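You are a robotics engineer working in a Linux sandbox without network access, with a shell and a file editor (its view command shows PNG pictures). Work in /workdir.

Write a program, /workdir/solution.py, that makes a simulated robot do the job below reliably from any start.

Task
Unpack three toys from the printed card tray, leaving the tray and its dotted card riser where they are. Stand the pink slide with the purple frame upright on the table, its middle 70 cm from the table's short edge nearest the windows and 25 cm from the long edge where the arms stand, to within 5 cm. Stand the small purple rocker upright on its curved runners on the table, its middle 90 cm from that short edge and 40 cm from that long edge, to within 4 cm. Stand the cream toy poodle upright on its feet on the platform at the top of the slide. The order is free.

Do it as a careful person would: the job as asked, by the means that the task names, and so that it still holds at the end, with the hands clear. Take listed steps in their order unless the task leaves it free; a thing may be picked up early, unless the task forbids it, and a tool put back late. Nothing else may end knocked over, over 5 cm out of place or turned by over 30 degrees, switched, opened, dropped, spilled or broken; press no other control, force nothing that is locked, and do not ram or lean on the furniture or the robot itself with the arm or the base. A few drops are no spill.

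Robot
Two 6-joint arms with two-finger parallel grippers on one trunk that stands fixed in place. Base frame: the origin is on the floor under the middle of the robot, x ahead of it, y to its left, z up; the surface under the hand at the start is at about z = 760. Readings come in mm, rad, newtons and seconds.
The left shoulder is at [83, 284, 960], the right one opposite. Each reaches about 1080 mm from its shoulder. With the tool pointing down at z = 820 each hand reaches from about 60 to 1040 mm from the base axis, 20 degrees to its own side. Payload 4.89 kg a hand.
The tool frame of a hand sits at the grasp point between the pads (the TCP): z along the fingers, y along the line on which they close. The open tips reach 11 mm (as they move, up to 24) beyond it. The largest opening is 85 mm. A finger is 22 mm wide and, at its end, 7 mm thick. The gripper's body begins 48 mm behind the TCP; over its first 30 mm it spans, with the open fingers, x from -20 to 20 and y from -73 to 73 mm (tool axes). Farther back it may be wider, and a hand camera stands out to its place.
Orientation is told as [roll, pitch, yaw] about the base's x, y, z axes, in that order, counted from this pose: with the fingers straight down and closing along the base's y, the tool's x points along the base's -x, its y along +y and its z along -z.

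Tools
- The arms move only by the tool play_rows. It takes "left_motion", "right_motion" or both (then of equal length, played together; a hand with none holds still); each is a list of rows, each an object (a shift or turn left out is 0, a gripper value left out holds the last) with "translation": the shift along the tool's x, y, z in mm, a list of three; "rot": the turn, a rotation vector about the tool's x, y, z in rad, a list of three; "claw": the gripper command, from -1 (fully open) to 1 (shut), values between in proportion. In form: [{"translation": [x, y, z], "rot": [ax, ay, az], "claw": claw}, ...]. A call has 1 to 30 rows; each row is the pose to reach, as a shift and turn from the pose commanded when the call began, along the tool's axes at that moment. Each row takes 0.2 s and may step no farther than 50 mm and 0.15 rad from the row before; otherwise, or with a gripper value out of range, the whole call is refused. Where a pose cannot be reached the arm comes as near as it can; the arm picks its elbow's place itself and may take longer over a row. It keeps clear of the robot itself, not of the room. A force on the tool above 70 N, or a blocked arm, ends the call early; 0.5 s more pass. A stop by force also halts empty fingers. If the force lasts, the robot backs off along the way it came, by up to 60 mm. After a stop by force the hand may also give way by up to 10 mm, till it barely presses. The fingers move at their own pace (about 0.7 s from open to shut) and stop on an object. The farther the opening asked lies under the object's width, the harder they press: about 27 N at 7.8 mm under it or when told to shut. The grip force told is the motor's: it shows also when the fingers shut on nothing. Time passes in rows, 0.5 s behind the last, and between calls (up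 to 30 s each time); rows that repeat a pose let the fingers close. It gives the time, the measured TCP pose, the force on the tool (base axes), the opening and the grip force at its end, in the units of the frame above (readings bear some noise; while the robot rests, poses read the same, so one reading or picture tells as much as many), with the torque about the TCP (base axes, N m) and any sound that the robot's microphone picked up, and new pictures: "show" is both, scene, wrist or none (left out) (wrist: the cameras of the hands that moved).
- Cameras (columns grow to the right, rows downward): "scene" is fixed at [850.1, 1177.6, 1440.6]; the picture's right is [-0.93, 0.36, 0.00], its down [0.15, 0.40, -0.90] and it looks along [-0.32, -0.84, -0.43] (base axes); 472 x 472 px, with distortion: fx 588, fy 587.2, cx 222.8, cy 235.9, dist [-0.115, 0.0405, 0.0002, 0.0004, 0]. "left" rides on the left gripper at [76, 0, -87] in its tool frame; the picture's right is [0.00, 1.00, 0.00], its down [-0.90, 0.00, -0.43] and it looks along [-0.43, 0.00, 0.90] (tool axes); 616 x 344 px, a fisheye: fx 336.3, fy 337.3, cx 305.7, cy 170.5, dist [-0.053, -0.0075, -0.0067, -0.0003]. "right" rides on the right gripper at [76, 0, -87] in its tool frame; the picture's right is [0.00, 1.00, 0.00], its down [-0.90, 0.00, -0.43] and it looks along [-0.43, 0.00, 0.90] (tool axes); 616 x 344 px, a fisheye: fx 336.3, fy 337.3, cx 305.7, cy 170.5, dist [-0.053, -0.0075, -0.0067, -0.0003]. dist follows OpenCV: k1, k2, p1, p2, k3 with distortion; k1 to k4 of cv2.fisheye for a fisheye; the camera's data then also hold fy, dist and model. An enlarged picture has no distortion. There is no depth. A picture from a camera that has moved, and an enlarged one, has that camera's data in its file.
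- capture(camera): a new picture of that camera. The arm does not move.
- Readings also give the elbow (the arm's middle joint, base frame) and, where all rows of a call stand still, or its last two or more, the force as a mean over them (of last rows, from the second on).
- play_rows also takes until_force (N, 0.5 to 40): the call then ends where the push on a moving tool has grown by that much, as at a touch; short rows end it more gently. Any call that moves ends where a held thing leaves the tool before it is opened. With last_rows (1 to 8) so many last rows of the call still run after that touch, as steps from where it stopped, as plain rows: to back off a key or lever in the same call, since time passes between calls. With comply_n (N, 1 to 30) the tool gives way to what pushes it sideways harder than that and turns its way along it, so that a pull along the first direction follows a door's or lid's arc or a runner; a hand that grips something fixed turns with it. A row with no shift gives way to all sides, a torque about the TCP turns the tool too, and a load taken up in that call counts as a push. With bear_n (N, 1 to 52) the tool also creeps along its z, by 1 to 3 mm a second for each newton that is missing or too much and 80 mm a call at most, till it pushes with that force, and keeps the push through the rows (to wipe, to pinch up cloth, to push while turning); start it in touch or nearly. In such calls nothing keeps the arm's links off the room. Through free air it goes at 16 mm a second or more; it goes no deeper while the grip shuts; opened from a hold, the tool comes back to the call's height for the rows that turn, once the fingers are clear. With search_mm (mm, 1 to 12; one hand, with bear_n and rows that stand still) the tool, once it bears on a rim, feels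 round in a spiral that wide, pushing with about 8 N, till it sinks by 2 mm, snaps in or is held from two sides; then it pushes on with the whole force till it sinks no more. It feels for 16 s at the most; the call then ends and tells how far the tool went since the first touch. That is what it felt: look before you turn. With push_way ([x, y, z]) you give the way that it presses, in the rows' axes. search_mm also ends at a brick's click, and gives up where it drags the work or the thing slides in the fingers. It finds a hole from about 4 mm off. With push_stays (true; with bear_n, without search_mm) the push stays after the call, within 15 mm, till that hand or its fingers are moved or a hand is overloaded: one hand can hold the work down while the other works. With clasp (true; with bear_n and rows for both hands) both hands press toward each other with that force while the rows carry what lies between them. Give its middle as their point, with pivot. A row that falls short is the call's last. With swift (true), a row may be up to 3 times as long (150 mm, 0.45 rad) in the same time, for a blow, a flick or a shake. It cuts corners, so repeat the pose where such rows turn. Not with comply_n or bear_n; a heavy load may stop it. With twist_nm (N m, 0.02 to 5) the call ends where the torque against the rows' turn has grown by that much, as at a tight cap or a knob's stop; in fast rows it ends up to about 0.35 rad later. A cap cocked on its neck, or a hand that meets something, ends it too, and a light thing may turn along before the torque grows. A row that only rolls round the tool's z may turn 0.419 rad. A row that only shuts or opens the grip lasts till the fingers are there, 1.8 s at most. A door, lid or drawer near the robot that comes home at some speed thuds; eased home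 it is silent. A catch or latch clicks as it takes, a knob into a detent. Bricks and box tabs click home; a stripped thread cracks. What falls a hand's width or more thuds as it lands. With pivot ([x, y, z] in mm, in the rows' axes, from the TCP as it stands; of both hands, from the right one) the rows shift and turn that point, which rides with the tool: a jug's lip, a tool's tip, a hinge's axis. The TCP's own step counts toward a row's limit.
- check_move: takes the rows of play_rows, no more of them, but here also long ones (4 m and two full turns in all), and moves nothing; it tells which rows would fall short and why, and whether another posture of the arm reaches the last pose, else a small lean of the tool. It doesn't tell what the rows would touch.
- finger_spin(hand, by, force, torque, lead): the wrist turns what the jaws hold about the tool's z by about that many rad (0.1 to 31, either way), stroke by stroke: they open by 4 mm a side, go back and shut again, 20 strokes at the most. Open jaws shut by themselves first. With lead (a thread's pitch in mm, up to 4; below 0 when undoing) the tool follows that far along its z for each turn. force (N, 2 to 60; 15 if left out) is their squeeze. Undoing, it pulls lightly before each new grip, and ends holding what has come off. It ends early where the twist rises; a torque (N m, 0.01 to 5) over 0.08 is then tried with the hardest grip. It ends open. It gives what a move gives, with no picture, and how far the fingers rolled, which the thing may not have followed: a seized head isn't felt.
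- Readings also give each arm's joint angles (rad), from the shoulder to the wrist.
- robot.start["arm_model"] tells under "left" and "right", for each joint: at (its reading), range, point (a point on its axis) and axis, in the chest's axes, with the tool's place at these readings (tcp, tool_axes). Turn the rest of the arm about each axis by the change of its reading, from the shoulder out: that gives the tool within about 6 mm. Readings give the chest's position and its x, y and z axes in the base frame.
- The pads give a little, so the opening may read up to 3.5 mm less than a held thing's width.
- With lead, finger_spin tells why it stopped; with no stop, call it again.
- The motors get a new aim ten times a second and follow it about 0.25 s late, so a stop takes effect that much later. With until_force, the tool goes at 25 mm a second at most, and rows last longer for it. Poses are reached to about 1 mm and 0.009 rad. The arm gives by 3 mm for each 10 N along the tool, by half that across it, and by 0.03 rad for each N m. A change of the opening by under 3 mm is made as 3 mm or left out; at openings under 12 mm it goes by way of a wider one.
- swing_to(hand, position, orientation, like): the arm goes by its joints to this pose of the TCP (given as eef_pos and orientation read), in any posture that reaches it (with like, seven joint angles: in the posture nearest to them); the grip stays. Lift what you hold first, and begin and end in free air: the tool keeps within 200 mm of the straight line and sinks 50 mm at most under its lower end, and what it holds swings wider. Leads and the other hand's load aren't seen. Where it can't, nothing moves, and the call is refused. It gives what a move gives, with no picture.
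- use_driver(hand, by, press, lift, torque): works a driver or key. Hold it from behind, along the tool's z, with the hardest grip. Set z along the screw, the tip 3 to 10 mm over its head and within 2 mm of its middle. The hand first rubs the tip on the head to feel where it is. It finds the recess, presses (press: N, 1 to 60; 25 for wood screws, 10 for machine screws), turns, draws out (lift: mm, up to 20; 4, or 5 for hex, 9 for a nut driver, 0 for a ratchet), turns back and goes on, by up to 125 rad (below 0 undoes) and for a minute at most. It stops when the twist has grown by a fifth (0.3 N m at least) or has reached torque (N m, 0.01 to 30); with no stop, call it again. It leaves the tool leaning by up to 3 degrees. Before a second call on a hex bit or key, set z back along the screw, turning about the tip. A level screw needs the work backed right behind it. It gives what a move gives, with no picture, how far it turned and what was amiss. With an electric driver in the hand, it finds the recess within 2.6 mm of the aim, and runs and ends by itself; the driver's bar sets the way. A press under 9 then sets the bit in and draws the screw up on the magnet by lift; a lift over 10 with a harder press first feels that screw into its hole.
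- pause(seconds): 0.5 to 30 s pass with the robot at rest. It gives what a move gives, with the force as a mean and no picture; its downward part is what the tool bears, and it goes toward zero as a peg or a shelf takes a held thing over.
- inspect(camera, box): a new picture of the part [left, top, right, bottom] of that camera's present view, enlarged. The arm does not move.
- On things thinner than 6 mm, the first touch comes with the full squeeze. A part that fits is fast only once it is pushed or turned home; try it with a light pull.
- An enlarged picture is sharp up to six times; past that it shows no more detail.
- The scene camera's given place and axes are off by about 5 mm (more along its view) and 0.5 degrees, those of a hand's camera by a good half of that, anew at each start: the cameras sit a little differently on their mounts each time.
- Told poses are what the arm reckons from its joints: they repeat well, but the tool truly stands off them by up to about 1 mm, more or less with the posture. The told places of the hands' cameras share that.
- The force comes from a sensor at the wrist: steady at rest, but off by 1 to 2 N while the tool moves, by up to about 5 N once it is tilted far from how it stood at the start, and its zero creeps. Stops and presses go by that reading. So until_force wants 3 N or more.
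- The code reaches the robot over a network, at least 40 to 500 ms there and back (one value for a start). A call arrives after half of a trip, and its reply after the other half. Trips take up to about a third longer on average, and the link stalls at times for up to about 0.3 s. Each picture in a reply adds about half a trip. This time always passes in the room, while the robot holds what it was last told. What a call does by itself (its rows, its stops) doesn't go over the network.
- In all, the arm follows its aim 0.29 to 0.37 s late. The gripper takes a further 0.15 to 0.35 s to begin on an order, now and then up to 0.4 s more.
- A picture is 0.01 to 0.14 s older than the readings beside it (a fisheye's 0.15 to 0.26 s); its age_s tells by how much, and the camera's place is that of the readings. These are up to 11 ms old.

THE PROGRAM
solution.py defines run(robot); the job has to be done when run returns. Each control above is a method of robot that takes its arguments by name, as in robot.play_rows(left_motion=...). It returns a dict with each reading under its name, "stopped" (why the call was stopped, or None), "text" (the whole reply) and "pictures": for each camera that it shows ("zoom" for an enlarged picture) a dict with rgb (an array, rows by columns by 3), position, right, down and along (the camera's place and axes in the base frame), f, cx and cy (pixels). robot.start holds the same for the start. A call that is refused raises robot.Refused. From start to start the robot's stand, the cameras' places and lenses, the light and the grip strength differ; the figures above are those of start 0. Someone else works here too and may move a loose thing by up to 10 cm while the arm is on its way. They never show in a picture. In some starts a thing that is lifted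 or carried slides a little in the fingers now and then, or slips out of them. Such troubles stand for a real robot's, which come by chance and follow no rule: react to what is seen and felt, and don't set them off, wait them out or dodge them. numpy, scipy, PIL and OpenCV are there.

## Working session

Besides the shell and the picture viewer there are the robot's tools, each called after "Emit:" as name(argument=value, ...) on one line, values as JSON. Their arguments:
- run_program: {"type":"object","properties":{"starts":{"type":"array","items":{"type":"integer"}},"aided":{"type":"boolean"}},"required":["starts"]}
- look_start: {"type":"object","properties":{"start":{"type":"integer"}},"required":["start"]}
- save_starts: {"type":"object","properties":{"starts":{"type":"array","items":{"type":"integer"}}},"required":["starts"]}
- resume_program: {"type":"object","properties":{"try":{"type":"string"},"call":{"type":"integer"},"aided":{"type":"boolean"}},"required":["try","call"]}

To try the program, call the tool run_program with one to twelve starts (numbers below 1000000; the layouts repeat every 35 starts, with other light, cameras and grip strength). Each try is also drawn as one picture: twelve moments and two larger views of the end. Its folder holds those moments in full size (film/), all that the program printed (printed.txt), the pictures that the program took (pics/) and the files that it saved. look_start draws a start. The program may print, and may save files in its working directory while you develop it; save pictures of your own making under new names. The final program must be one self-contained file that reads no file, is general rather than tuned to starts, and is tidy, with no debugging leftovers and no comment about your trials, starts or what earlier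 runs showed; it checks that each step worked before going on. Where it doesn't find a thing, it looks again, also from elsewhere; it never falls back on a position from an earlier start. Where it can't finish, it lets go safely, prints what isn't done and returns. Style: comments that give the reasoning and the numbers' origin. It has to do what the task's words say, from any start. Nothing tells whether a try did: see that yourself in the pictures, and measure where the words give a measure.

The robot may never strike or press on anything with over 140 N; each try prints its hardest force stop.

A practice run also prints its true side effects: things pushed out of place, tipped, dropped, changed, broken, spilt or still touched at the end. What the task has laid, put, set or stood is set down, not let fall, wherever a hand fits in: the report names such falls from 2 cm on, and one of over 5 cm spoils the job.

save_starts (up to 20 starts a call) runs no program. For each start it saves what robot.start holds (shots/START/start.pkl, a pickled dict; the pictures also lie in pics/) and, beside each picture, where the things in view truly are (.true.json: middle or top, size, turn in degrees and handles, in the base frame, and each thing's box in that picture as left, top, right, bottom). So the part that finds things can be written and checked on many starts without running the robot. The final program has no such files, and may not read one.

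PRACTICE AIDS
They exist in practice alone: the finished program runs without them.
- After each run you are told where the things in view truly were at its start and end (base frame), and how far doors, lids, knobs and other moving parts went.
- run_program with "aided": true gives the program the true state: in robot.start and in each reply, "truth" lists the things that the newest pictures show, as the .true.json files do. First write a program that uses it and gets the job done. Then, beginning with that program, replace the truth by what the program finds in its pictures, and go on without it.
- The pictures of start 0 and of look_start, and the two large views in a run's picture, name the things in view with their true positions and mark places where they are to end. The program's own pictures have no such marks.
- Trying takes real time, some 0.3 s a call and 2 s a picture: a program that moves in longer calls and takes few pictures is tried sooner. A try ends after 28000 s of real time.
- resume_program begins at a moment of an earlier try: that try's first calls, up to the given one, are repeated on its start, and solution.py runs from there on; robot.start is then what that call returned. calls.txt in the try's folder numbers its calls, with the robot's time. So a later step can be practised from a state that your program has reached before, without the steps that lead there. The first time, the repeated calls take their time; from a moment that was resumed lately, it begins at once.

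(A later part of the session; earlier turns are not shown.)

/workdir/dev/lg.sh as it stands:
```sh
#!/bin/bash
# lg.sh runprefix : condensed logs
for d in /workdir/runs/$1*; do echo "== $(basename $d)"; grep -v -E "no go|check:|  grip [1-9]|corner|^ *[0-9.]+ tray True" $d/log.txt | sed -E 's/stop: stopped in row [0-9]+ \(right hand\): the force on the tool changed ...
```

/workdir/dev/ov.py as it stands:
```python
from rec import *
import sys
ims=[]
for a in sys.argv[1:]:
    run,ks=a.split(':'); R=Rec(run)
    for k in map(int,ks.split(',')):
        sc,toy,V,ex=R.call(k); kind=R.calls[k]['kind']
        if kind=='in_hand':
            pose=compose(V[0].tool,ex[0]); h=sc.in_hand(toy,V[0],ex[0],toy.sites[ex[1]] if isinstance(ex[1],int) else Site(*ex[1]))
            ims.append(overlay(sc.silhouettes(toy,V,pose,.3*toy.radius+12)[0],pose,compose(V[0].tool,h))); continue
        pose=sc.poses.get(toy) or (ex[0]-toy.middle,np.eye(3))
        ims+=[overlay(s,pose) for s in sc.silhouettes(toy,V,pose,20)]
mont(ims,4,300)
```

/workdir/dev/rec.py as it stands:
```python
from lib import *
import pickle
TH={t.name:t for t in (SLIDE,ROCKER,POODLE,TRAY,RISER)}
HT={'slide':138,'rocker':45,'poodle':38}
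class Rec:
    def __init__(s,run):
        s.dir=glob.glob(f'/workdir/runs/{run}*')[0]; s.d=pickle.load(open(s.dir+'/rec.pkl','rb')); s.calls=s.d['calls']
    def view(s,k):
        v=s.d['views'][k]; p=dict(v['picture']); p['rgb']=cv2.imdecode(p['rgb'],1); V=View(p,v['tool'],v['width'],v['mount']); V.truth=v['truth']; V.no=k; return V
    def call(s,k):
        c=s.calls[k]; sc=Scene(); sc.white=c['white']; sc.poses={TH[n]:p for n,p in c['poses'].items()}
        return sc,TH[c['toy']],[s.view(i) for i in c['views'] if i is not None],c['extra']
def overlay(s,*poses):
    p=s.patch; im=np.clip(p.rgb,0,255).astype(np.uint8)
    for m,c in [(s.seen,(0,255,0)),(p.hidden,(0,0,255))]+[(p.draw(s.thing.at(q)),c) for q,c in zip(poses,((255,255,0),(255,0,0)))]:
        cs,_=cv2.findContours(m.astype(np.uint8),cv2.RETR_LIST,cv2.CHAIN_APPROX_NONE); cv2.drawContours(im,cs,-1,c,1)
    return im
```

Emit:
run_program(starts=[309,311,314,315,316,317,318,319], aided=false)

```text
start 309: the program ran to its end; ended at 523 s after 268 calls; force stops 0; side effects: none; picture: runs/025_start309/film.png
truly, at the start (base frame, mm): toy rocker middle [360.0, 120.0, 809.0], turned 72.0 degrees; marble table centre top [780.0, 110.0, 760.0], turned 90.0 degrees; toy slide middle [488.0, 148.0, 794.0], turned 72.0 degrees; marble table window end top [700.0, -430.0, 760.0], turned 90.0 degrees; toy poodle middle [378.0, 187.0, 811.0], turned -80.0 degrees; slide platform top [490.0, 211.0, 794.0], turned 72.0 degrees; cut plastic tie middle [518.0, 347.0, 765.0], turned 90.0 degrees; cut plastic tie middle [529.0, 375.0, 765.0], turned 90.0 degrees; cut plastic tie middle [523.0, 410.0, 765.0], turned 90.0 degrees; tray side flap middle [550.0, 501.0, 792.0], turned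 to 41.0 degrees (shut 0.0, open 85.0); cut plastic tie middle [543.0, 440.0, 765.0], turned 90.0 degrees; printed card tray middle [476.0, 253.0, 808.0], turned 72.0 degrees; cut plastic tie middle [449.0, 420.0, 765.0], turned 90.0 degrees; tray corner tab middle [414.0, 524.0, 817.0], turned to 30.0 degrees (shut 0.0, open 85.0); tray front flap middle [613.0, 219.0, 771.0], turned to 14.0 degrees (shut 0.0, open 85.0); tray front tab middle [673.0, 452.0, 774.0], turned to 38.0 degrees (shut 0.0, open 85.0)
truly, at the end (base frame, mm): toy rocker middle [750.0, -6.0, 783.0], turned -14.0 degrees; marble table centre top [780.0, 110.0, 760.0], turned 90.0 degrees; toy slide middle [598.0, -195.0, 829.0], turned -44.0 degrees; marble table window end top [700.0, -430.0, 760.0], turned 90.0 degrees; toy poodle middle [638.0, -238.0, 865.0], turned -44.0 degrees; slide platform top [641.0, -238.0, 847.0], turned -44.0 degrees; blue dress doll head middle [723.0, -400.0, 774.0], turned to 0.9 degrees (shut 0.0, open 50.0); blue dress doll left arm middle [759.0, -384.0, 769.0], turned to -18.9 degrees (shut 0.0, open 170.0); blue dress doll left hair lock middle [743.0, -386.0, 762.0], turned to 0.0 degrees (shut 0.0, open 80.0); blue dress doll middle [760.0, -400.0, 773.0], turned 90.0 degrees; blue dress doll left leg middle [797.0, -392.0, 784.0], turned to 37.0 degrees (shut 0.0, open 90.0); blue dress doll left hair lock end middle [763.0, -380.0, 763.0], turned to -0.0 degrees (shut 0.0, open 130.0); blue dress doll right leg middle [797.0, -408.0, 785.0], turned to 39.0 degrees (shut 0.0, open 90.0); blue dress doll right arm middle [759.0, -416.0, 769.0], turned to -18.7 degrees (shut 0.0, open 170.0); blue dress doll right hair lock middle [743.0, -420.0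, 762.0], turned to -0.0 degrees (shut 0.0, open 80.0); blue dress doll right hair lock end middle [765.0, -433.0, 763.0], turned to 0.0 degrees (shut 0.0, open 130.0)
truly, parts that move: tray side flap turns from 0 (shut) to 85 (open) degrees: 41 at the start, 41 to 41.1 on the way, 41.1 at the end; tray corner tab turns from 0 (shut) to 85 (open) degrees: 30 at the start, 30 to 30 on the way, 30 at the end; tray front flap turns from 0 (shut) to 85 (open) degrees: 14 at the start, 14 to 14 on the way, 14 at the end; tray front tab turns from 0 (shut) to 85 (open) degrees: 38 at the start, 38 to 38 on the way, 38 at the end; blue dress doll head turns from 0 (shut) to 50 (open) degrees: 0.9 at the start, 0.9 to 0.9 on the way, 0.9 at the end; blue dress doll right hair lock end turns from 0 (shut) to 130 (open) degrees: 0 at the start, 0 to 0 on the way, 0 at the end; blue dress doll right leg turns from 0 (shut) to 90 (open) degrees: 39 at the start, 39 to 39 on the way, 39 at the end; blue dress doll left leg turns from 0 (shut) to 90 (open) degrees: 37 at the start, 37 to 37 on the way, 37 at the end
All three toys stand where they should.

start 311: the program ran to its end; ended at 490 s after 260 calls; force stops 0; side effects: none; picture: runs/025_start311/film.png
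truly, at the start (base frame, mm): toy rocker middle [360.0, 120.0, 809.0], turned 72.0 degrees; marble table centre top [780.0, 110.0, 760.0], turned 90.0 degrees; toy slide middle [488.0, 148.0, 794.0], turned 72.0 degrees; marble table window end top [700.0, -430.0, 760.0], turned 90.0 degrees; toy poodle middle [378.0, 186.0, 811.0], turned -80.0 degrees; slide platform top [490.0, 211.0, 794.0], turned 72.0 degrees; tray side flap middle [550.0, 500.0, 792.0], turned to 41.0 degrees (shut 0.0, open 85.0); cut plastic tie middle [529.0, 374.0, 765.0], turned 90.0 degrees; cut plastic tie middle [523.0, 409.0, 765.0], turned 90.0 degrees; cut plastic tie middle [518.0, 347.0, 765.0], turned 90.0 degrees; cut plastic tie middle [543.0, 440.0, 765.0], turned 90.0 degrees; tray front tab middle [673.0, 452.0, 774.0], turned to 38.0 degrees (shut 0.0, open 85.0); tray corner tab middle [414.0, 524.0, 817.0], turned to 30.0 degrees (shut 0.0, open 85.0); cut plastic tie middle [449.0, 420.0, 765.0], turned 90.0 degrees; tray front flap middle [613.0, 219.0, 771.0], turned to 14.0 degrees (shut 0.0, open 85.0); printed card tray middle [477.0, 253.0, 808.0], turned 72.0 degrees
truly, at the end (base frame, mm): toy rocker middle [746.0, 1.0, 783.0], turned 30.0 degrees; marble table centre top [780.0, 110.0, 760.0], turned 90.0 degrees; toy slide middle [596.0, -199.0, 829.0], turned 45.0 degrees; marble table window end top [700.0, -430.0, 760.0], turned 90.0 degrees; toy poodle middle [639.0, -156.0, 865.0], turned -128.0 degrees; slide platform top [639.0, -156.0, 847.0], turned 45.0 degrees; blue dress doll head middle [723.0, -400.0, 774.0], turned to 0.9 degrees (shut 0.0, open 50.0); blue dress doll left arm middle [759.0, -384.0, 769.0], turned to -18.9 degrees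 (shut 0.0, open 170.0); blue dress doll left hair lock middle [743.0, -386.0, 762.0], turned to 0.0 degrees (shut 0.0, open 80.0); blue dress doll left hair lock end middle [763.0, -380.0, 763.0], turned to -0.0 degrees (shut 0.0, open 130.0); blue dress doll left leg middle [797.0, -392.0, 784.0], turned to 37.0 degrees (shut 0.0, open 90.0); blue dress doll middle [760.0, -400.0, 773.0], turned 90.0 degrees; blue dress doll right leg middle [796.0, -408.0, 785.0], turned to 39.0 degrees (shut 0.0, open 90.0); blue dress doll right arm middle [759.0, -416.0, 769.0], turned to -18.7 degrees (shut 0.0, open 170.0); blue dress doll right hair lock middle [743.0, -420.0, 762.0], turned to -0.0 degrees (shut 0.0, open 80.0); blue dress doll right hair lock end middle [765.0, -434.0, 763.0], turned to 0.0 degrees (shut 0.0, open 130.0)
truly, parts that move: tray side flap turns from 0 (shut) to 85 (open) degrees: 41 at the start, 41 to 41.1 on the way, 41.1 at the end; tray front tab turns from 0 (shut) to 85 (open) degrees: 38 at the start, 38 to 38 on the way, 38 at the end; tray corner tab turns from 0 (shut) to 85 (open) degrees: 30 at the start, 30 to 30 on the way, 30 at the end; tray front flap turns from 0 (shut) to 85 (open) degrees: 14 at the start, 14 to 14 on the way, 14 at the end; blue dress doll head turns from 0 (shut) to 50 (open) degrees: 0.9 at the start, 0.9 to 0.9 on the way, 0.9 at the end; blue dress doll left hair lock turns from 0 (shut) to 80 (open) degrees: 0 at the start, 0 to 0 on the way, 0 at the end; blue dress doll left arm turns from 0 (shut) to 170 (open) degrees: -18.9 at the start, -18.9 to -18.9 on the way, -18.9 at the end; blue dress doll left hair lock end turns from 0 (shut) to 130 (open) degrees: -0 at the start, -0 to -0 on the way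, -0 at the end
All three toys stand where they should.

start 314: the program ran to its end; ended at 744 s after 405 calls; force stops 0; side effects: none; picture: runs/025_start314/film.png
truly, at the start (base frame, mm): toy rocker middle [310.0, 120.0, 809.0], turned 72.0 degrees; marble table centre top [730.0, 110.0, 760.0], turned 90.0 degrees; toy slide middle [438.0, 148.0, 794.0], turned 72.0 degrees; marble table window end top [650.0, -430.0, 760.0], turned 90.0 degrees; toy poodle middle [328.0, 186.0, 811.0], turned -80.0 degrees; slide platform top [440.0, 211.0, 794.0], turned 72.0 degrees; tray front tab middle [623.0, 452.0, 774.0], turned to 38.0 degrees (shut 0.0, open 85.0); tray side flap middle [500.0, 500.0, 792.0], turned to 41.0 degrees (shut 0.0, open 85.0); cut plastic tie middle [493.0, 440.0, 765.0], turned 90.0 degrees; cut plastic tie middle [473.0, 409.0, 765.0], turned 90.0 degrees; cut plastic tie middle [479.0, 374.0, 765.0], turned 90.0 degrees; cut plastic tie middle [468.0, 347.0, 765.0], turned 90.0 degrees; tray corner tab middle [364.0, 524.0, 817.0], turned to 30.0 degrees (shut 0.0, open 85.0); big doll head middle [796.0, 372.0, 775.0], turned to -0.0 degrees (shut 0.0, open 50.0); cut plastic tie middle [399.0, 420.0, 765.0], turned 90.0 degrees; tray front flap middle [563.0, 219.0, 771.0], turned to 14.0 degrees (shut 0.0, open 85.0)
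truly, at the end (base frame, mm): toy rocker middle [696.0, 4.0, 783.0], turned 45.0 degrees; marble table centre top [730.0, 110.0, 760.0], turned 90.0 degrees; toy slide middle [547.0, -196.0, 829.0], turned -164.0 degrees; marble table window end top [650.0, -430.0, 760.0], turned 90.0 degrees; toy poodle middle [489.0, -211.0, 865.0], turned -164.0 degrees; slide platform top [489.0, -212.0, 847.0], turned -164.0 degrees; blue dress doll head middle [673.0, -400.0, 774.0], turned to 0.9 degrees (shut 0.0, open 50.0); blue dress doll left hair lock middle [693.0, -386.0, 762.0], turned to 0.0 degrees (shut 0.0, open 80.0); blue dress doll left arm middle [709.0, -384.0, 769.0], turned to -18.9 degrees (shut 0.0, open 170.0); blue dress doll middle [710.0, -400.0, 773.0], turned 90.0 degrees; blue dress doll left hair lock end middle [713.0, -380.0, 763.0], turned to -0.0 degrees (shut 0.0, open 130.0); blue dress doll right hair lock middle [693.0, -420.0, 762.0], turned to -0.0 degrees (shut 0.0, open 80.0); blue dress doll right arm middle [709.0, -416.0, 769.0], turned to -18.7 degrees (shut 0.0, open 170.0); blue dress doll left leg middle [747.0, -392.0, 784.0], turned to 37.0 degrees (shut 0.0, open 90.0); blue dress doll right leg middle [746.0, -408.0, 785.0], turned to 39.0 degrees (shut 0.0, open 90.0); blue dress doll right hair lock end middle [715.0, -434.0, 763.0], turned to 0.0 degrees (shut 0.0, open 130.0)
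truly, parts that move: tray front tab turns from 0 (shut) to 85 (open) degrees: 38 at the start, 38 to 38 on the way, 38 at the end; tray side flap turns from 0 (shut) to 85 (open) degrees: 41 at the start, 41 to 41 on the way, 41 at the end; tray corner tab turns from 0 (shut) to 85 (open) degrees: 30 at the start, 30 to 30 on the way, 30 at the end; big doll head turns from 0 (shut) to 50 (open) degrees: -0 at the start, -0 to -0 on the way, -0 at the end; tray front flap turns from 0 (shut) to 85 (open) degrees: 14 at the start, 14 to 14 on the way, 14 at the end; blue dress doll head turns from 0 (shut) to 50 (open) degrees: 0.9 at the start, 0.9 to 0.9 on the way, 0.9 at the end; blue dress doll left arm turns from 0 (shut) to 170 (open) degrees: -18.9 at the start, -18.9 to -18.9 on the way, -18.9 at the end; blue dress doll left hair lock turns from 0 (shut) to 80 (open) degrees: 0 at the start, 0 to 0 on the way, 0 at the end
All three toys stand where they should.

start 315: the program ran to its end; ended at 459 s after 258 calls; force stops 0; side effects: none; picture: runs/025_start315/film.png
truly, at the start (base frame, mm): toy rocker middle [260.0, 120.0, 809.0], turned 72.0 degrees; marble table centre top [680.0, 110.0, 760.0], turned 90.0 degrees; toy slide middle [388.0, 148.0, 794.0], turned 72.0 degrees; marble table window end top [600.0, -430.0, 760.0], turned 90.0 degrees; toy poodle middle [278.0, 186.0, 811.0], turned -80.0 degrees; slide platform top [390.0, 211.0, 794.0], turned 72.0 degrees; cut plastic tie middle [511.0, 371.0, 765.0], turned 90.0 degrees; tray front tab middle [573.0, 452.0, 774.0], turned to 38.0 degrees (shut 0.0, open 85.0); tray front flap middle [513.0, 219.0, 771.0], turned to 14.0 degrees (shut 0.0, open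 85.0); cut plastic tie middle [429.0, 374.0, 765.0], turned 90.0 degrees; cut plastic tie middle [418.0, 347.0, 765.0], turned 90.0 degrees; tray side flap middle [450.0, 500.0, 792.0], turned to 41.0 degrees (shut 0.0, open 85.0); big doll head middle [746.0, 372.0, 775.0], turned to -0.0 degrees (shut 0.0, open 50.0); cut plastic tie middle [443.0, 440.0, 765.0], turned 90.0 degrees; cut plastic tie middle [423.0, 409.0, 765.0], turned 90.0 degrees; red dress doll head middle [873.0, 270.0, 870.0], turned to 0.3 degrees (shut 0.0, open 50.0)
truly, at the end (base frame, mm): toy rocker middle [647.0, 1.0, 783.0], turned 61.0 degrees; marble table centre top [680.0, 110.0, 760.0], turned 90.0 degrees; toy slide middle [495.0, -202.0, 829.0], turned 60.0 degrees; marble table window end top [600.0, -430.0, 760.0], turned 90.0 degrees; toy poodle middle [526.0, -149.0, 865.0], turned -120.0 degrees; slide platform top [525.0, -150.0, 847.0], turned 60.0 degrees; blue dress doll head middle [623.0, -400.0, 774.0], turned to 0.9 degrees (shut 0.0, open 50.0); blue dress doll left arm middle [659.0, -384.0, 769.0], turned to -18.9 degrees (shut 0.0, open 170.0); blue dress doll left hair lock middle [643.0, -386.0, 762.0], turned to 0.0 degrees (shut 0.0, open 80.0); blue dress doll left hair lock end middle [663.0, -380.0, 763.0], turned to -0.0 degrees (shut 0.0, open 130.0); blue dress doll middle [660.0, -400.0, 773.0], turned 90.0 degrees; blue dress doll left leg middle [697.0, -392.0, 784.0], turned to 37.0 degrees (shut 0.0, open 90.0); blue dress doll right leg middle [696.0, -408.0, 785.0], turned to 39.0 degrees (shut 0.0, open 90.0); blue dress doll right arm middle [659.0, -416.0, 769.0], turned to -18.7 degrees (shut 0.0, open 170.0); blue dress doll right hair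 lock middle [643.0, -420.0, 762.0], turned to -0.0 degrees (shut 0.0, open 80.0); blue dress doll right hair lock end middle [665.0, -434.0, 763.0], turned to 0.0 degrees (shut 0.0, open 130.0)
truly, parts that move: tray front tab turns from 0 (shut) to 85 (open) degrees: 38 at the start, 38 to 38 on the way, 38 at the end; tray front flap turns from 0 (shut) to 85 (open) degrees: 14 at the start, 14 to 14 on the way, 14 at the end; tray side flap turns from 0 (shut) to 85 (open) degrees: 41 at the start, 41 to 41.1 on the way, 41.1 at the end; big doll head turns from 0 (shut) to 50 (open) degrees: -0 at the start, -0 to -0 on the way, -0 at the end; red dress doll head turns from 0 (shut) to 50 (open) degrees: 0.3 at the start, 0.3 to 0.3 on the way, 0.3 at the end; blue dress doll head turns from 0 (shut) to 50 (open) degrees: 0.9 at the start, 0.9 to 0.9 on the way, 0.9 at the end; blue dress doll left arm turns from 0 (shut) to 170 (open) degrees: -18.9 at the start, -18.9 to -18.9 on the way, -18.9 at the end; blue dress doll left hair lock turns from 0 (shut) to 80 (open) degrees: 0 at the start, 0 to 0 on the way, 0 at the end
All three toys stand where they should.

start 316: the program ran to its end; ended at 458 s after 257 calls; force stops 0; side effects: none; picture: runs/025_start316/film.png
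truly, at the start (base frame, mm): toy rocker middle [260.0, 70.0, 809.0], turned 72.0 degrees; marble table centre top [680.0, 60.0, 760.0], turned 90.0 degrees; toy slide middle [388.0, 98.0, 794.0], turned 72.0 degrees; marble table window end top [600.0, -480.0, 760.0], turned 90.0 degrees; toy poodle middle [278.0, 136.0, 811.0], turned -80.0 degrees; slide platform top [390.0, 161.0, 794.0], turned 72.0 degrees; cut plastic tie middle [429.0, 324.0, 765.0], turned 90.0 degrees; cut plastic tie middle [418.0, 297.0, 765.0], turned 90.0 degrees; tray front flap middle [513.0, 169.0, 771.0], turned to 14.0 degrees (shut 0.0, open 85.0); tray side flap middle [450.0, 450.0, 792.0], turned to 41.0 degrees (shut 0.0, open 85.0); cut plastic tie middle [423.0, 359.0, 765.0], turned 90.0 degrees; cut plastic tie middle [443.0, 390.0, 765.0], turned 90.0 degrees; tray front tab middle [573.0, 402.0, 774.0], turned to 38.0 degrees (shut 0.0, open 85.0); printed card tray middle [377.0, 203.0, 808.0], turned 72.0 degrees; cut plastic tie middle [349.0, 370.0, 765.0], turned 90.0 degrees; tray corner tab middle [314.0, 474.0, 817.0], turned to 30.0 degrees (shut 0.0, open 85.0)
truly, at the end (base frame, mm): toy rocker middle [649.0, -57.0, 783.0], turned 61.0 degrees; marble table centre top [680.0, 60.0, 760.0], turned 90.0 degrees; toy slide middle [498.0, -257.0, 829.0], turned 45.0 degrees; marble table window end top [600.0, -480.0, 760.0], turned 90.0 degrees; toy poodle middle [541.0, -212.0, 865.0], turned -134.0 degrees; slide platform top [541.0, -214.0, 847.0], turned 45.0 degrees; blue dress doll head middle [623.0, -450.0, 774.0], turned to 0.9 degrees (shut 0.0, open 50.0); blue dress doll left arm middle [659.0, -434.0, 769.0], turned to -18.9 degrees (shut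 0.0, open 170.0); blue dress doll left hair lock middle [643.0, -436.0, 762.0], turned to 0.0 degrees (shut 0.0, open 80.0); blue dress doll left hair lock end middle [663.0, -430.0, 763.0], turned to -0.0 degrees (shut 0.0, open 130.0); blue dress doll left leg middle [697.0, -442.0, 784.0], turned to 37.0 degrees (shut 0.0, open 90.0); blue dress doll middle [660.0, -450.0, 773.0], turned 90.0 degrees; blue dress doll right leg middle [696.0, -458.0, 785.0], turned to 39.0 degrees (shut 0.0, open 90.0); blue dress doll right arm middle [659.0, -466.0, 769.0], turned to -18.7 degrees (shut 0.0, open 170.0); blue dress doll right hair lock middle [643.0, -470.0, 762.0], turned to -0.0 degrees (shut 0.0, open 80.0); blue dress doll right hair lock end middle [665.0, -484.0, 763.0], turned to 0.0 degrees (shut 0.0, open 130.0)
truly, parts that move: tray front flap turns from 0 (shut) to 85 (open) degrees: 14 at the start, 14 to 14 on the way, 14 at the end; tray side flap turns from 0 (shut) to 85 (open) degrees: 41 at the start, 41 to 41.1 on the way, 41.1 at the end; tray front tab turns from 0 (shut) to 85 (open) degrees: 38 at the start, 38 to 38 on the way, 38 at the end; tray corner tab turns from 0 (shut) to 85 (open) degrees: 30 at the start, 30 to 30 on the way, 30 at the end; blue dress doll head turns from 0 (shut) to 50 (open) degrees: 0.9 at the start, 0.9 to 0.9 on the way, 0.9 at the end; blue dress doll left arm turns from 0 (shut) to 170 (open) degrees: -18.9 at the start, -18.9 to -18.9 on the way, -18.9 at the end; blue dress doll left hair lock end turns from 0 (shut) to 130 (open) degrees: -0 at the start, -0 to -0 on the way, -0 at the end; blue dress doll left leg turns from 0 (shut) to 90 (open) degrees: 37 at the start, 37 to 37 on the way, 37 at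 the end
All three toys stand where they should.

start 317: the program ran to its end; ended at 468 s after 261 calls; force stops 0; side effects: none; picture: runs/025_start317/film.png
truly, at the start (base frame, mm): toy rocker middle [310.0, 70.0, 809.0], turned 72.0 degrees; marble table centre top [730.0, 60.0, 760.0], turned 90.0 degrees; toy slide middle [438.0, 98.0, 794.0], turned 72.0 degrees; marble table window end top [650.0, -480.0, 760.0], turned 90.0 degrees; toy poodle middle [328.0, 136.0, 811.0], turned -80.0 degrees; slide platform top [440.0, 161.0, 794.0], turned 72.0 degrees; cut plastic tie middle [479.0, 324.0, 765.0], turned 90.0 degrees; cut plastic tie middle [468.0, 297.0, 765.0], turned 90.0 degrees; tray front tab middle [623.0, 402.0, 774.0], turned to 38.0 degrees (shut 0.0, open 85.0); tray front flap middle [563.0, 169.0, 771.0], turned to 14.0 degrees (shut 0.0, open 85.0); tray side flap middle [500.0, 450.0, 792.0], turned to 41.0 degrees (shut 0.0, open 85.0); cut plastic tie middle [473.0, 359.0, 765.0], turned 90.0 degrees; cut plastic tie middle [493.0, 390.0, 765.0], turned 90.0 degrees; printed card tray middle [427.0, 203.0, 808.0], turned 72.0 degrees; cut plastic tie middle [399.0, 370.0, 765.0], turned 90.0 degrees; tray corner tab middle [364.0, 474.0, 817.0], turned to 30.0 degrees (shut 0.0, open 85.0)
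truly, at the end (base frame, mm): toy rocker middle [708.0, -51.0, 783.0], turned 61.0 degrees; marble table centre top [730.0, 60.0, 760.0], turned 90.0 degrees; toy slide middle [552.0, -251.0, 829.0], turned 45.0 degrees; marble table window end top [650.0, -480.0, 760.0], turned 90.0 degrees; toy poodle middle [595.0, -207.0, 865.0], turned -135.0 degrees; slide platform top [595.0, -208.0, 847.0], turned 45.0 degrees; blue dress doll head middle [673.0, -450.0, 774.0], turned to 0.9 degrees (shut 0.0, open 50.0); blue dress doll left arm middle [709.0, -434.0, 769.0], turned to -18.9 degrees (shut 0.0, open 170.0); blue dress doll left hair lock middle [693.0, -436.0, 762.0], turned to 0.0 degrees (shut 0.0, open 80.0); blue dress doll left hair lock end middle [713.0, -430.0, 763.0], turned to -0.0 degrees (shut 0.0, open 130.0); blue dress doll left leg middle [747.0, -442.0, 784.0], turned to 37.0 degrees (shut 0.0, open 90.0); blue dress doll middle [710.0, -450.0, 773.0], turned 90.0 degrees; blue dress doll right leg middle [746.0, -458.0, 785.0], turned to 39.0 degrees (shut 0.0, open 90.0); blue dress doll right arm middle [709.0, -466.0, 769.0], turned to -18.7 degrees (shut 0.0, open 170.0); blue dress doll right hair lock middle [693.0, -470.0, 762.0], turned to -0.0 degrees (shut 0.0, open 80.0); blue dress doll right hair lock end middle [715.0, -484.0, 763.0], turned to 0.0 degrees (shut 0.0, open 130.0)
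truly, parts that move: tray front tab turns from 0 (shut) to 85 (open) degrees: 38 at the start, 38 to 38 on the way, 38 at the end; tray front flap turns from 0 (shut) to 85 (open) degrees: 14 at the start, 14 to 14 on the way, 14 at the end; tray side flap turns from 0 (shut) to 85 (open) degrees: 41 at the start, 41 to 41.1 on the way, 41.1 at the end; tray corner tab turns from 0 (shut) to 85 (open) degrees: 30 at the start, 30 to 30 on the way, 30 at the end; blue dress doll head turns from 0 (shut) to 50 (open) degrees: 0.9 at the start, 0.9 to 0.9 on the way, 0.9 at the end; blue dress doll right leg turns from 0 (shut) to 90 (open) degrees: 39 at the start, 39 to 39 on the way, 39 at the end; blue dress doll right hair lock end turns from 0 (shut) to 130 (open) degrees: 0 at the start, 0 to 0 on the way, 0 at the end; blue dress doll right hair lock turns from 0 (shut) to 80 (open) degrees: -0 at the start, -0 to -0 on the way, -0 at the end
All three toys stand where they should.

start 318: the program ran to its end; ended at 500 s after 262 calls; force stops 0; side effects: none; picture: runs/025_start318/film.png
truly, at the start (base frame, mm): toy rocker middle [360.0, 120.0, 809.0], turned 72.0 degrees; marble table centre top [780.0, 110.0, 760.0], turned 90.0 degrees; toy slide middle [488.0, 148.0, 794.0], turned 72.0 degrees; marble table window end top [700.0, -430.0, 760.0], turned 90.0 degrees; toy poodle middle [378.0, 186.0, 811.0], turned -80.0 degrees; slide platform top [490.0, 211.0, 794.0], turned 72.0 degrees; tray side flap middle [550.0, 500.0, 792.0], turned to 41.0 degrees (shut 0.0, open 85.0); tray front tab middle [673.0, 452.0, 774.0], turned to 38.0 degrees (shut 0.0, open 85.0); cut plastic tie middle [543.0, 440.0, 765.0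], turned 90.0 degrees; tray corner tab middle [414.0, 524.0, 817.0], turned to 30.0 degrees (shut 0.0, open 85.0); cut plastic tie middle [523.0, 409.0, 765.0], turned 90.0 degrees; cut plastic tie middle [529.0, 374.0, 765.0], turned 90.0 degrees; cut plastic tie middle [518.0, 347.0, 765.0], turned 90.0 degrees; cut plastic tie middle [449.0, 420.0, 765.0], turned 90.0 degrees; big doll head middle [846.0, 372.0, 775.0], turned to -0.0 degrees (shut 0.0, open 50.0); tray front flap middle [613.0, 219.0, 771.0], turned to 14.0 degrees (shut 0.0, open 85.0)
truly, at the end (base frame, mm): toy rocker middle [748.0, 2.0, 783.0], turned 30.0 degrees; marble table centre top [780.0, 110.0, 760.0], turned 90.0 degrees; toy slide middle [595.0, -201.0, 829.0], turned -45.0 degrees; marble table window end top [700.0, -430.0, 760.0], turned 90.0 degrees; toy poodle middle [639.0, -244.0, 865.0], turned -43.0 degrees; slide platform top [638.0, -244.0, 847.0], turned -45.0 degrees; blue dress doll head middle [723.0, -400.0, 774.0], turned to 0.9 degrees (shut 0.0, open 50.0); blue dress doll left arm middle [759.0, -384.0, 769.0], turned to -18.9 degrees (shut 0.0, open 170.0); blue dress doll left hair lock middle [743.0, -386.0, 762.0], turned to 0.0 degrees (shut 0.0, open 80.0); blue dress doll middle [760.0, -400.0, 773.0], turned 90.0 degrees; blue dress doll left leg middle [797.0, -392.0, 784.0], turned to 37.0 degrees (shut 0.0, open 90.0); blue dress doll left hair lock end middle [763.0, -380.0, 763.0], turned to -0.0 degrees (shut 0.0, open 130.0); blue dress doll right leg middle [796.0, -408.0, 785.0], turned to 39.0 degrees (shut 0.0, open 90.0); blue dress doll right arm middle [759.0, -416.0, 769.0], turned to -18.7 degrees (shut 0.0, open 170.0); blue dress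 doll right hair lock middle [743.0, -420.0, 762.0], turned to -0.0 degrees (shut 0.0, open 80.0); blue dress doll right hair lock end middle [765.0, -434.0, 763.0], turned to 0.0 degrees (shut 0.0, open 130.0)
truly, parts that move: tray side flap turns from 0 (shut) to 85 (open) degrees: 41 at the start, 41 to 41.1 on the way, 41.1 at the end; tray front tab turns from 0 (shut) to 85 (open) degrees: 38 at the start, 38 to 38 on the way, 38 at the end; tray corner tab turns from 0 (shut) to 85 (open) degrees: 30 at the start, 30 to 30 on the way, 30 at the end; big doll head turns from 0 (shut) to 50 (open) degrees: -0 at the start, -0 to -0 on the way, -0 at the end; tray front flap turns from 0 (shut) to 85 (open) degrees: 14 at the start, 14 to 14 on the way, 14 at the end; blue dress doll head turns from 0 (shut) to 50 (open) degrees: 0.9 at the start, 0.9 to 0.9 on the way, 0.9 at the end; blue dress doll right hair lock end turns from 0 (shut) to 130 (open) degrees: 0 at the start, 0 to 0 on the way, 0 at the end; blue dress doll right hair lock turns from 0 (shut) to 80 (open) degrees: -0 at the start, -0 to -0 on the way, -0 at the end
All three toys stand where they should.

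start 319: the program ran to its end; ended at 491 s after 261 calls; force stops 0; side effects: none; picture: runs/025_start319/film.png
truly, at the start (base frame, mm): toy rocker middle [310.0, 120.0, 809.0], turned 72.0 degrees; marble table centre top [730.0, 110.0, 760.0], turned 90.0 degrees; toy slide middle [438.0, 148.0, 794.0], turned 72.0 degrees; marble table window end top [650.0, -430.0, 760.0], turned 90.0 degrees; toy poodle middle [328.0, 186.0, 811.0], turned -80.0 degrees; slide platform top [440.0, 211.0, 794.0], turned 72.0 degrees; tray front tab middle [623.0, 452.0, 774.0], turned to 38.0 degrees (shut 0.0, open 85.0); tray side flap middle [500.0, 500.0, 792.0], turned to 41.0 degrees (shut 0.0, open 85.0); cut plastic tie middle [493.0, 440.0, 765.0], turned 90.0 degrees; cut plastic tie middle [473.0, 409.0, 765.0], turned 90.0 degrees; cut plastic tie middle [479.0, 374.0, 765.0], turned 90.0 degrees; cut plastic tie middle [468.0, 347.0, 765.0], turned 90.0 degrees; big doll head middle [796.0, 372.0, 775.0], turned to -0.0 degrees (shut 0.0, open 50.0); tray corner tab middle [364.0, 524.0, 817.0], turned to 30.0 degrees (shut 0.0, open 85.0); cut plastic tie middle [399.0, 420.0, 765.0], turned 90.0 degrees; tray front flap middle [563.0, 219.0, 771.0], turned to 14.0 degrees (shut 0.0, open 85.0)
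truly, at the end (base frame, mm): toy rocker middle [697.0, -1.0, 783.0], turned 16.0 degrees; marble table centre top [730.0, 110.0, 760.0], turned 90.0 degrees; toy slide middle [545.0, -203.0, 829.0], turned 45.0 degrees; marble table window end top [650.0, -430.0, 760.0], turned 90.0 degrees; toy poodle middle [588.0, -159.0, 865.0], turned -135.0 degrees; slide platform top [588.0, -160.0, 847.0], turned 45.0 degrees; blue dress doll head middle [673.0, -400.0, 774.0], turned to 0.9 degrees (shut 0.0, open 50.0); blue dress doll left arm middle [709.0, -384.0, 769.0], turned to -18.9 degrees (shut 0.0, open 170.0); blue dress doll left hair lock middle [693.0, -386.0, 762.0], turned to 0.0 degrees (shut 0.0, open 80.0); blue dress doll left hair lock end middle [713.0, -380.0, 763.0], turned to -0.0 degrees (shut 0.0, open 130.0); blue dress doll left leg middle [747.0, -392.0, 784.0], turned to 37.0 degrees (shut 0.0, open 90.0); blue dress doll middle [710.0, -400.0, 773.0], turned 90.0 degrees; blue dress doll right leg middle [746.0, -408.0, 785.0], turned to 39.0 degrees (shut 0.0, open 90.0); blue dress doll right arm middle [709.0, -416.0, 769.0], turned to -18.7 degrees (shut 0.0, open 170.0); blue dress doll right hair lock middle [693.0, -420.0, 762.0], turned to -0.0 degrees (shut 0.0, open 80.0); blue dress doll right hair lock end middle [715.0, -434.0, 763.0], turned to 0.0 degrees (shut 0.0, open 130.0)
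truly, parts that move: tray front tab turns from 0 (shut) to 85 (open) degrees: 38 at the start, 38 to 38 on the way, 38 at the end; tray side flap turns from 0 (shut) to 85 (open) degrees: 41 at the start, 41 to 41.1 on the way, 41.1 at the end; big doll head turns from 0 (shut) to 50 (open) degrees: -0 at the start, -0 to -0 on the way, -0 at the end; tray corner tab turns from 0 (shut) to 85 (open) degrees: 30 at the start, 30 to 30 on the way, 30 at the end; tray front flap turns from 0 (shut) to 85 (open) degrees: 14 at the start, 14 to 14 on the way, 14 at the end; blue dress doll head turns from 0 (shut) to 50 (open) degrees: 0.9 at the start, 0.9 to 0.9 on the way, 0.9 at the end; blue dress doll left arm turns from 0 (shut) to 170 (open) degrees: -18.9 at the start, -18.9 to -18.9 on the way, -18.9 at the end; blue dress doll left hair lock turns from 0 (shut) to 80 (open) degrees: 0 at the start, 0 to 0 on the way, 0 at the end
All three toys stand where they should.
```

```bash
cd /workdir; for s in 309 311 315 316 317 318 319; do echo "== $s"; grep -E "CHANGED|replan|False|NONE|NO MOVE|left the|out of reach" runs/025_start$s/log.txt | cut -c1-130; done; dev/lg.sh 025_start314 125 | grep -v -E "in_hand.*same|touch|grip 0"
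```

```text
== 309
 282.1   in_hand @23 CHANGED w 42.4 [708   4 791] y20 t89
 282.1   replan [747   3 782] y-15 t0
== 311
  50.2  identify @2 poodle 4 c0.82 NONE at [494.4 153.9 790. ]
  50.2  identify @3 poodle 4 c0.55 NONE at [470.1 261.9 790. ]
== 315
== 316
== 317
 252.8   in_hand @21 CHANGED w 42.3 [670 -48 793] y40 t87
 252.8   replan [703 -51 782] y60 t0
== 318
== 319
== 025_start314
 50.5 identify @0 slide 4 c0.23 [436 148 794] y72 t89
 50.5 identify @1 rocker 4 c0.10 [311 120 810] y72 t89
 50.5 identify @2 poodle 4 c0.10 [328 186 811] y101 t0
 89.3 identify @3 slide 3 c0.27 [437 148 794] y72 t89
 99.4 confirm @4 slide c0.16 [441 148 794] y74 t89
 105.2 PICK slide site 0 w65.0 y [10. 0. 0.] z [ 0. 9. -5.] x [-0. 5. 9.] c0.0 True
 121.7 #70 stop: stopped in row 7 (right hand): the held thing left the tool; F [2.6, -1.9, -0.6] at [623.5, -125.1, 857.2]
 146.5 identify @10 slide 3 c0.42 [ 505 -122 792] y51 t90
 153.1 confirm @11 slide c0.22 [ 506 -121 792] y50 t90
 158.7 PICK slide site 0 w65.0 y [10. 0. 0.] z [ 0. 9. -5.] x [ 0. -5. -9.] c0.0 True
 160.5 #92 stop: stopped in row 4 (right hand): the held thing left the tool; F [-2.2, 1.0, -0.6] at [554.5, -81.0, 871.1]
 197.0 identify @12 slide 3 c0.25 [ 521 -142 792] y43 t89
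 205.4 confirm @13 slide c0.19 [ 523 -143 792] y43 t89
 210.7 PICK slide site 0 w65.0 y [10. 0. 0.] z [ 0. 9. -5.] x [-0. 5. 9.] c0.0 True
 222.4 #124 stop: stopped in row 6 (right hand): the held thing left the tool; F [2.7, -2.1, 0.0] at [610.2, -169.6, 855.8]
 248.0 identify @18 slide 3 c0.36 [ 529 -175 792] y59 t90
 256.1 confirm @19 slide c0.21 [ 533 -175 792] y59 t90
 261.8 PICK slide site 0 w65.0 y [10. 0. 0.] z [ 0. 9. -5.] x [-0. 5. 9.] c0.0 True
 264.1 in_hand @20 CHANGED w 65.5 [ 550 -187 828] y59 t121
 264.1 replan [ 457 -307 792] y60 t89
 280.1 SET slide True [ 456 -307 792] y60 t90
 301.5 identify @23 slide 3 c0.31 [ 455 -304 792] y59 t89
 309.8 confirm @24 slide c0.11 [ 459 -304 792] y60 t89
 315.4 PICK slide site 0 w65.0 y [10. 0. 0.] z [ 0. 9. -5.] x [-0. 5. 9.] c0.0 True
 317.8 in_hand @25 CHANGED w 65.5 [ 468 -313 828] y59 t111
 317.8 replan [ 457 -347 792] y60 t89
 331.1 SET slide True [ 457 -347 788] y60 t90
 354.2 identify @27 slide 3 c0.27 [ 458 -347 792] y58 t90
 362.6 confirm @28 slide c0.11 [ 463 -348 792] y60 t90
 368.2 PICK slide site 0 w65.0 y [10. 0. 0.] z [ 0. 9. -5.] x [-0. 5. 9.] c0.0 True
 390.1 SET slide True [ 546 -197 831] y-165 t0
 423.3 identify @35 slide 3 c0.25 [ 547 -196 829] y-164 t0
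 450.3 identify @36 rocker 3 c0.10 [310 120 810] y73 t89
 457.3 confirm @37 rocker c0.13 [310 120 810] y74 t89
 462.2 PICK rocker site 0 w25.3 y [ 0. 0. 10.] z [ 0. 10. 0.] x [-10. 0. 0.] c0.0 True
 479.3 SET rocker True [657 13 780] y20 t90
 510.2 identify @43 rocker 3 c0.13 [655 14 778] y18 t89
 520.8 confirm @44 rocker c0.14 [654 18 778] y26 t89
 526.6 PICK rocker site 1 w42.4 y [10. 0. 0.] z [ 0. 8. -6.] x [-0. 6. 8.] c0.7 True
 541.9 SET rocker True [697 3 783] y45 t0
 568.4 identify @50 rocker 3 c0.11 [695 3 782] y46 t0
 594.6 identify @51 poodle 3 c0.23 [328 187 811] y100 t0
 604.4 confirm @52 poodle c0.39 [328 186 811] y102 t0
 609.9 PICK poodle site 0 w46.0 y [10. 0. 0.] z [ 0. -0. -10.] x [ 0. 10. -0.] c0.4 True
 625.6 confirm @53 slide c0.27 [ 546 -195 829] y-163 t0
 635.9 SET poodle True [ 489 -212 866] y16 t0
 659.4 identify @54 poodle 3 c0.27 [ 489 -212 866] y18 t0
 685.5 identify @55 slide 3 c0.31 [ 546 -197 829] y-165 t0
 712.0 identify @56 rocker 3 c0.13 [696 4 782] y46 t0
 743.8 identify @57 poodle 3 c0.25 [ 490 -212 866] y17 t0
 743.8 end cpu 54
```

```bash
cd /workdir && awk '$1>=100 && $1<=392' runs/025_start314/log.txt | grep -E "in_hand|grip 0|left the" | cut -c1-100; for d in runs/02[2345]*; do echo -n "$(basename $d | cut -c10-) F$(grep -m1 'grip 0 ->' $d/log.txt | awk '{print $6}') out$(grep -c 'left the' $d/log.txt) ch$(grep -c CHANGED $d/log.txt); "; done; python3 dev/ov.py 025_start314:5,6,7,8,9,14,15,16,17,20,21,25
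```

```text
 105.2   grip 0 -> 64.8 23.0 z 819.4
 106.8   in_hand @5 same w 64.8 [437 149 848] y72 t90
 110.4   in_hand @6 same w 64.8 [581 103 862] y72 t90
 113.6   in_hand @7 same w 64.8 [657  47 853] y72 t83
 116.3   in_hand @8 same w 64.8 [626 -26 861] y71 t59
 118.9   in_hand @9 same w 64.8 [597 -96 868] y68 t35
 121.7    #70 stop: stopped in row 7 (right hand): the held thing left the tool; F [2.6, -1.9, -0.6]
 122.7   grip 0 -> 0.0 17.5 z 857.1
 158.7   grip 0 -> 65.5 23.0 z 818.1
 160.5    #92 stop: stopped in row 4 (right hand): the held thing left the tool; F [-2.2, 1.0, -0.6]
 162.2   grip 0 -> 0.0 18.4 z 871.1
 210.7   grip 0 -> 65.2 23.0 z 817.8
 212.3   in_hand @14 same w 65.2 [ 520 -142  845] y43 t89
 214.9   in_hand @15 same w 65.2 [ 526 -161  862] y50 t67
 217.6   in_hand @16 same w 65.2 [ 535 -177  869] y56 t42
 220.2   in_hand @17 same w 65.2 [ 544 -190  871] y54 t18
 222.4    #124 stop: stopped in row 6 (right hand): the held thing left the tool; F [2.7, -2.1, 0.0]
 224.1   grip 0 -> 0.0 19.0 z 855.6
 261.8   grip 0 -> 65.2 22.4 z 817.2
 264.1   in_hand @20 CHANGED w 65.5 [ 550 -187  828] y59 t121
 268.0   in_hand @21 same w 65.9 [ 478 -281  847] y61 t97
 270.1   in_hand @22 same w 65.9 [ 456 -307  846] y60 t90
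 315.4   grip 0 -> 65.2 23.0 z 817.4
 317.8   in_hand @25 CHANGED w 65.5 [ 468 -313  828] y59 t111
 320.5   in_hand @26 same w 64.4 [ 457 -346  846] y60 t90
 368.2   grip 0 -> 64.8 22.4 z 817.4
 369.8   in_hand @29 same w 64.8 [ 459 -347  846] y59 t89
 372.4   in_hand @30 same w 64.8 [ 471 -339  872] y83 t79
 375.0   in_hand @31 same w 64.8 [ 498 -313  885] y118 t61
 377.7   in_hand @32 same w 64.8 [ 527 -270  892] y159 t37
 380.3   in_hand @33 same w 64.8 [ 545 -215  881] y-173 t9
 382.2   in_hand @34 same w 64.8 [ 546 -196  869] y-165 t0
100 F21.3 out0 ch0; 101 F21.6 out0 ch0; 102 F42.1 out0 ch1; 300 F22.9 out0 ch0; 301 F30.7 out0 ch0; 302 F34.1 out0 ch0; 303 F43.3 out0 ch0; 304 F36.3 out0 ch0; 305 F26.4 out0 ch0; 306 F40.7 out1 ch1; 307 F19.9 out0 ch0; 308 F24.9 out0 ch0; 309 F26.7 out0 ch2; 310 F41.4 out0 ch1; 311 F41.5 out0 ch0; 312 F40.6 out0 ch0; 313 F38.2 out0 ch0; 309 F26.7 out0 ch1; 311 F42.1 out0 ch0; 314 F23.0 out3 ch2; 315 F41.2 out0 ch0; 316 F30.9 out0 ch0; 317 F38.4 out0 ch1; 318 F35.0 out0 ch0; 319 F37.1 out0 ch0; 
```

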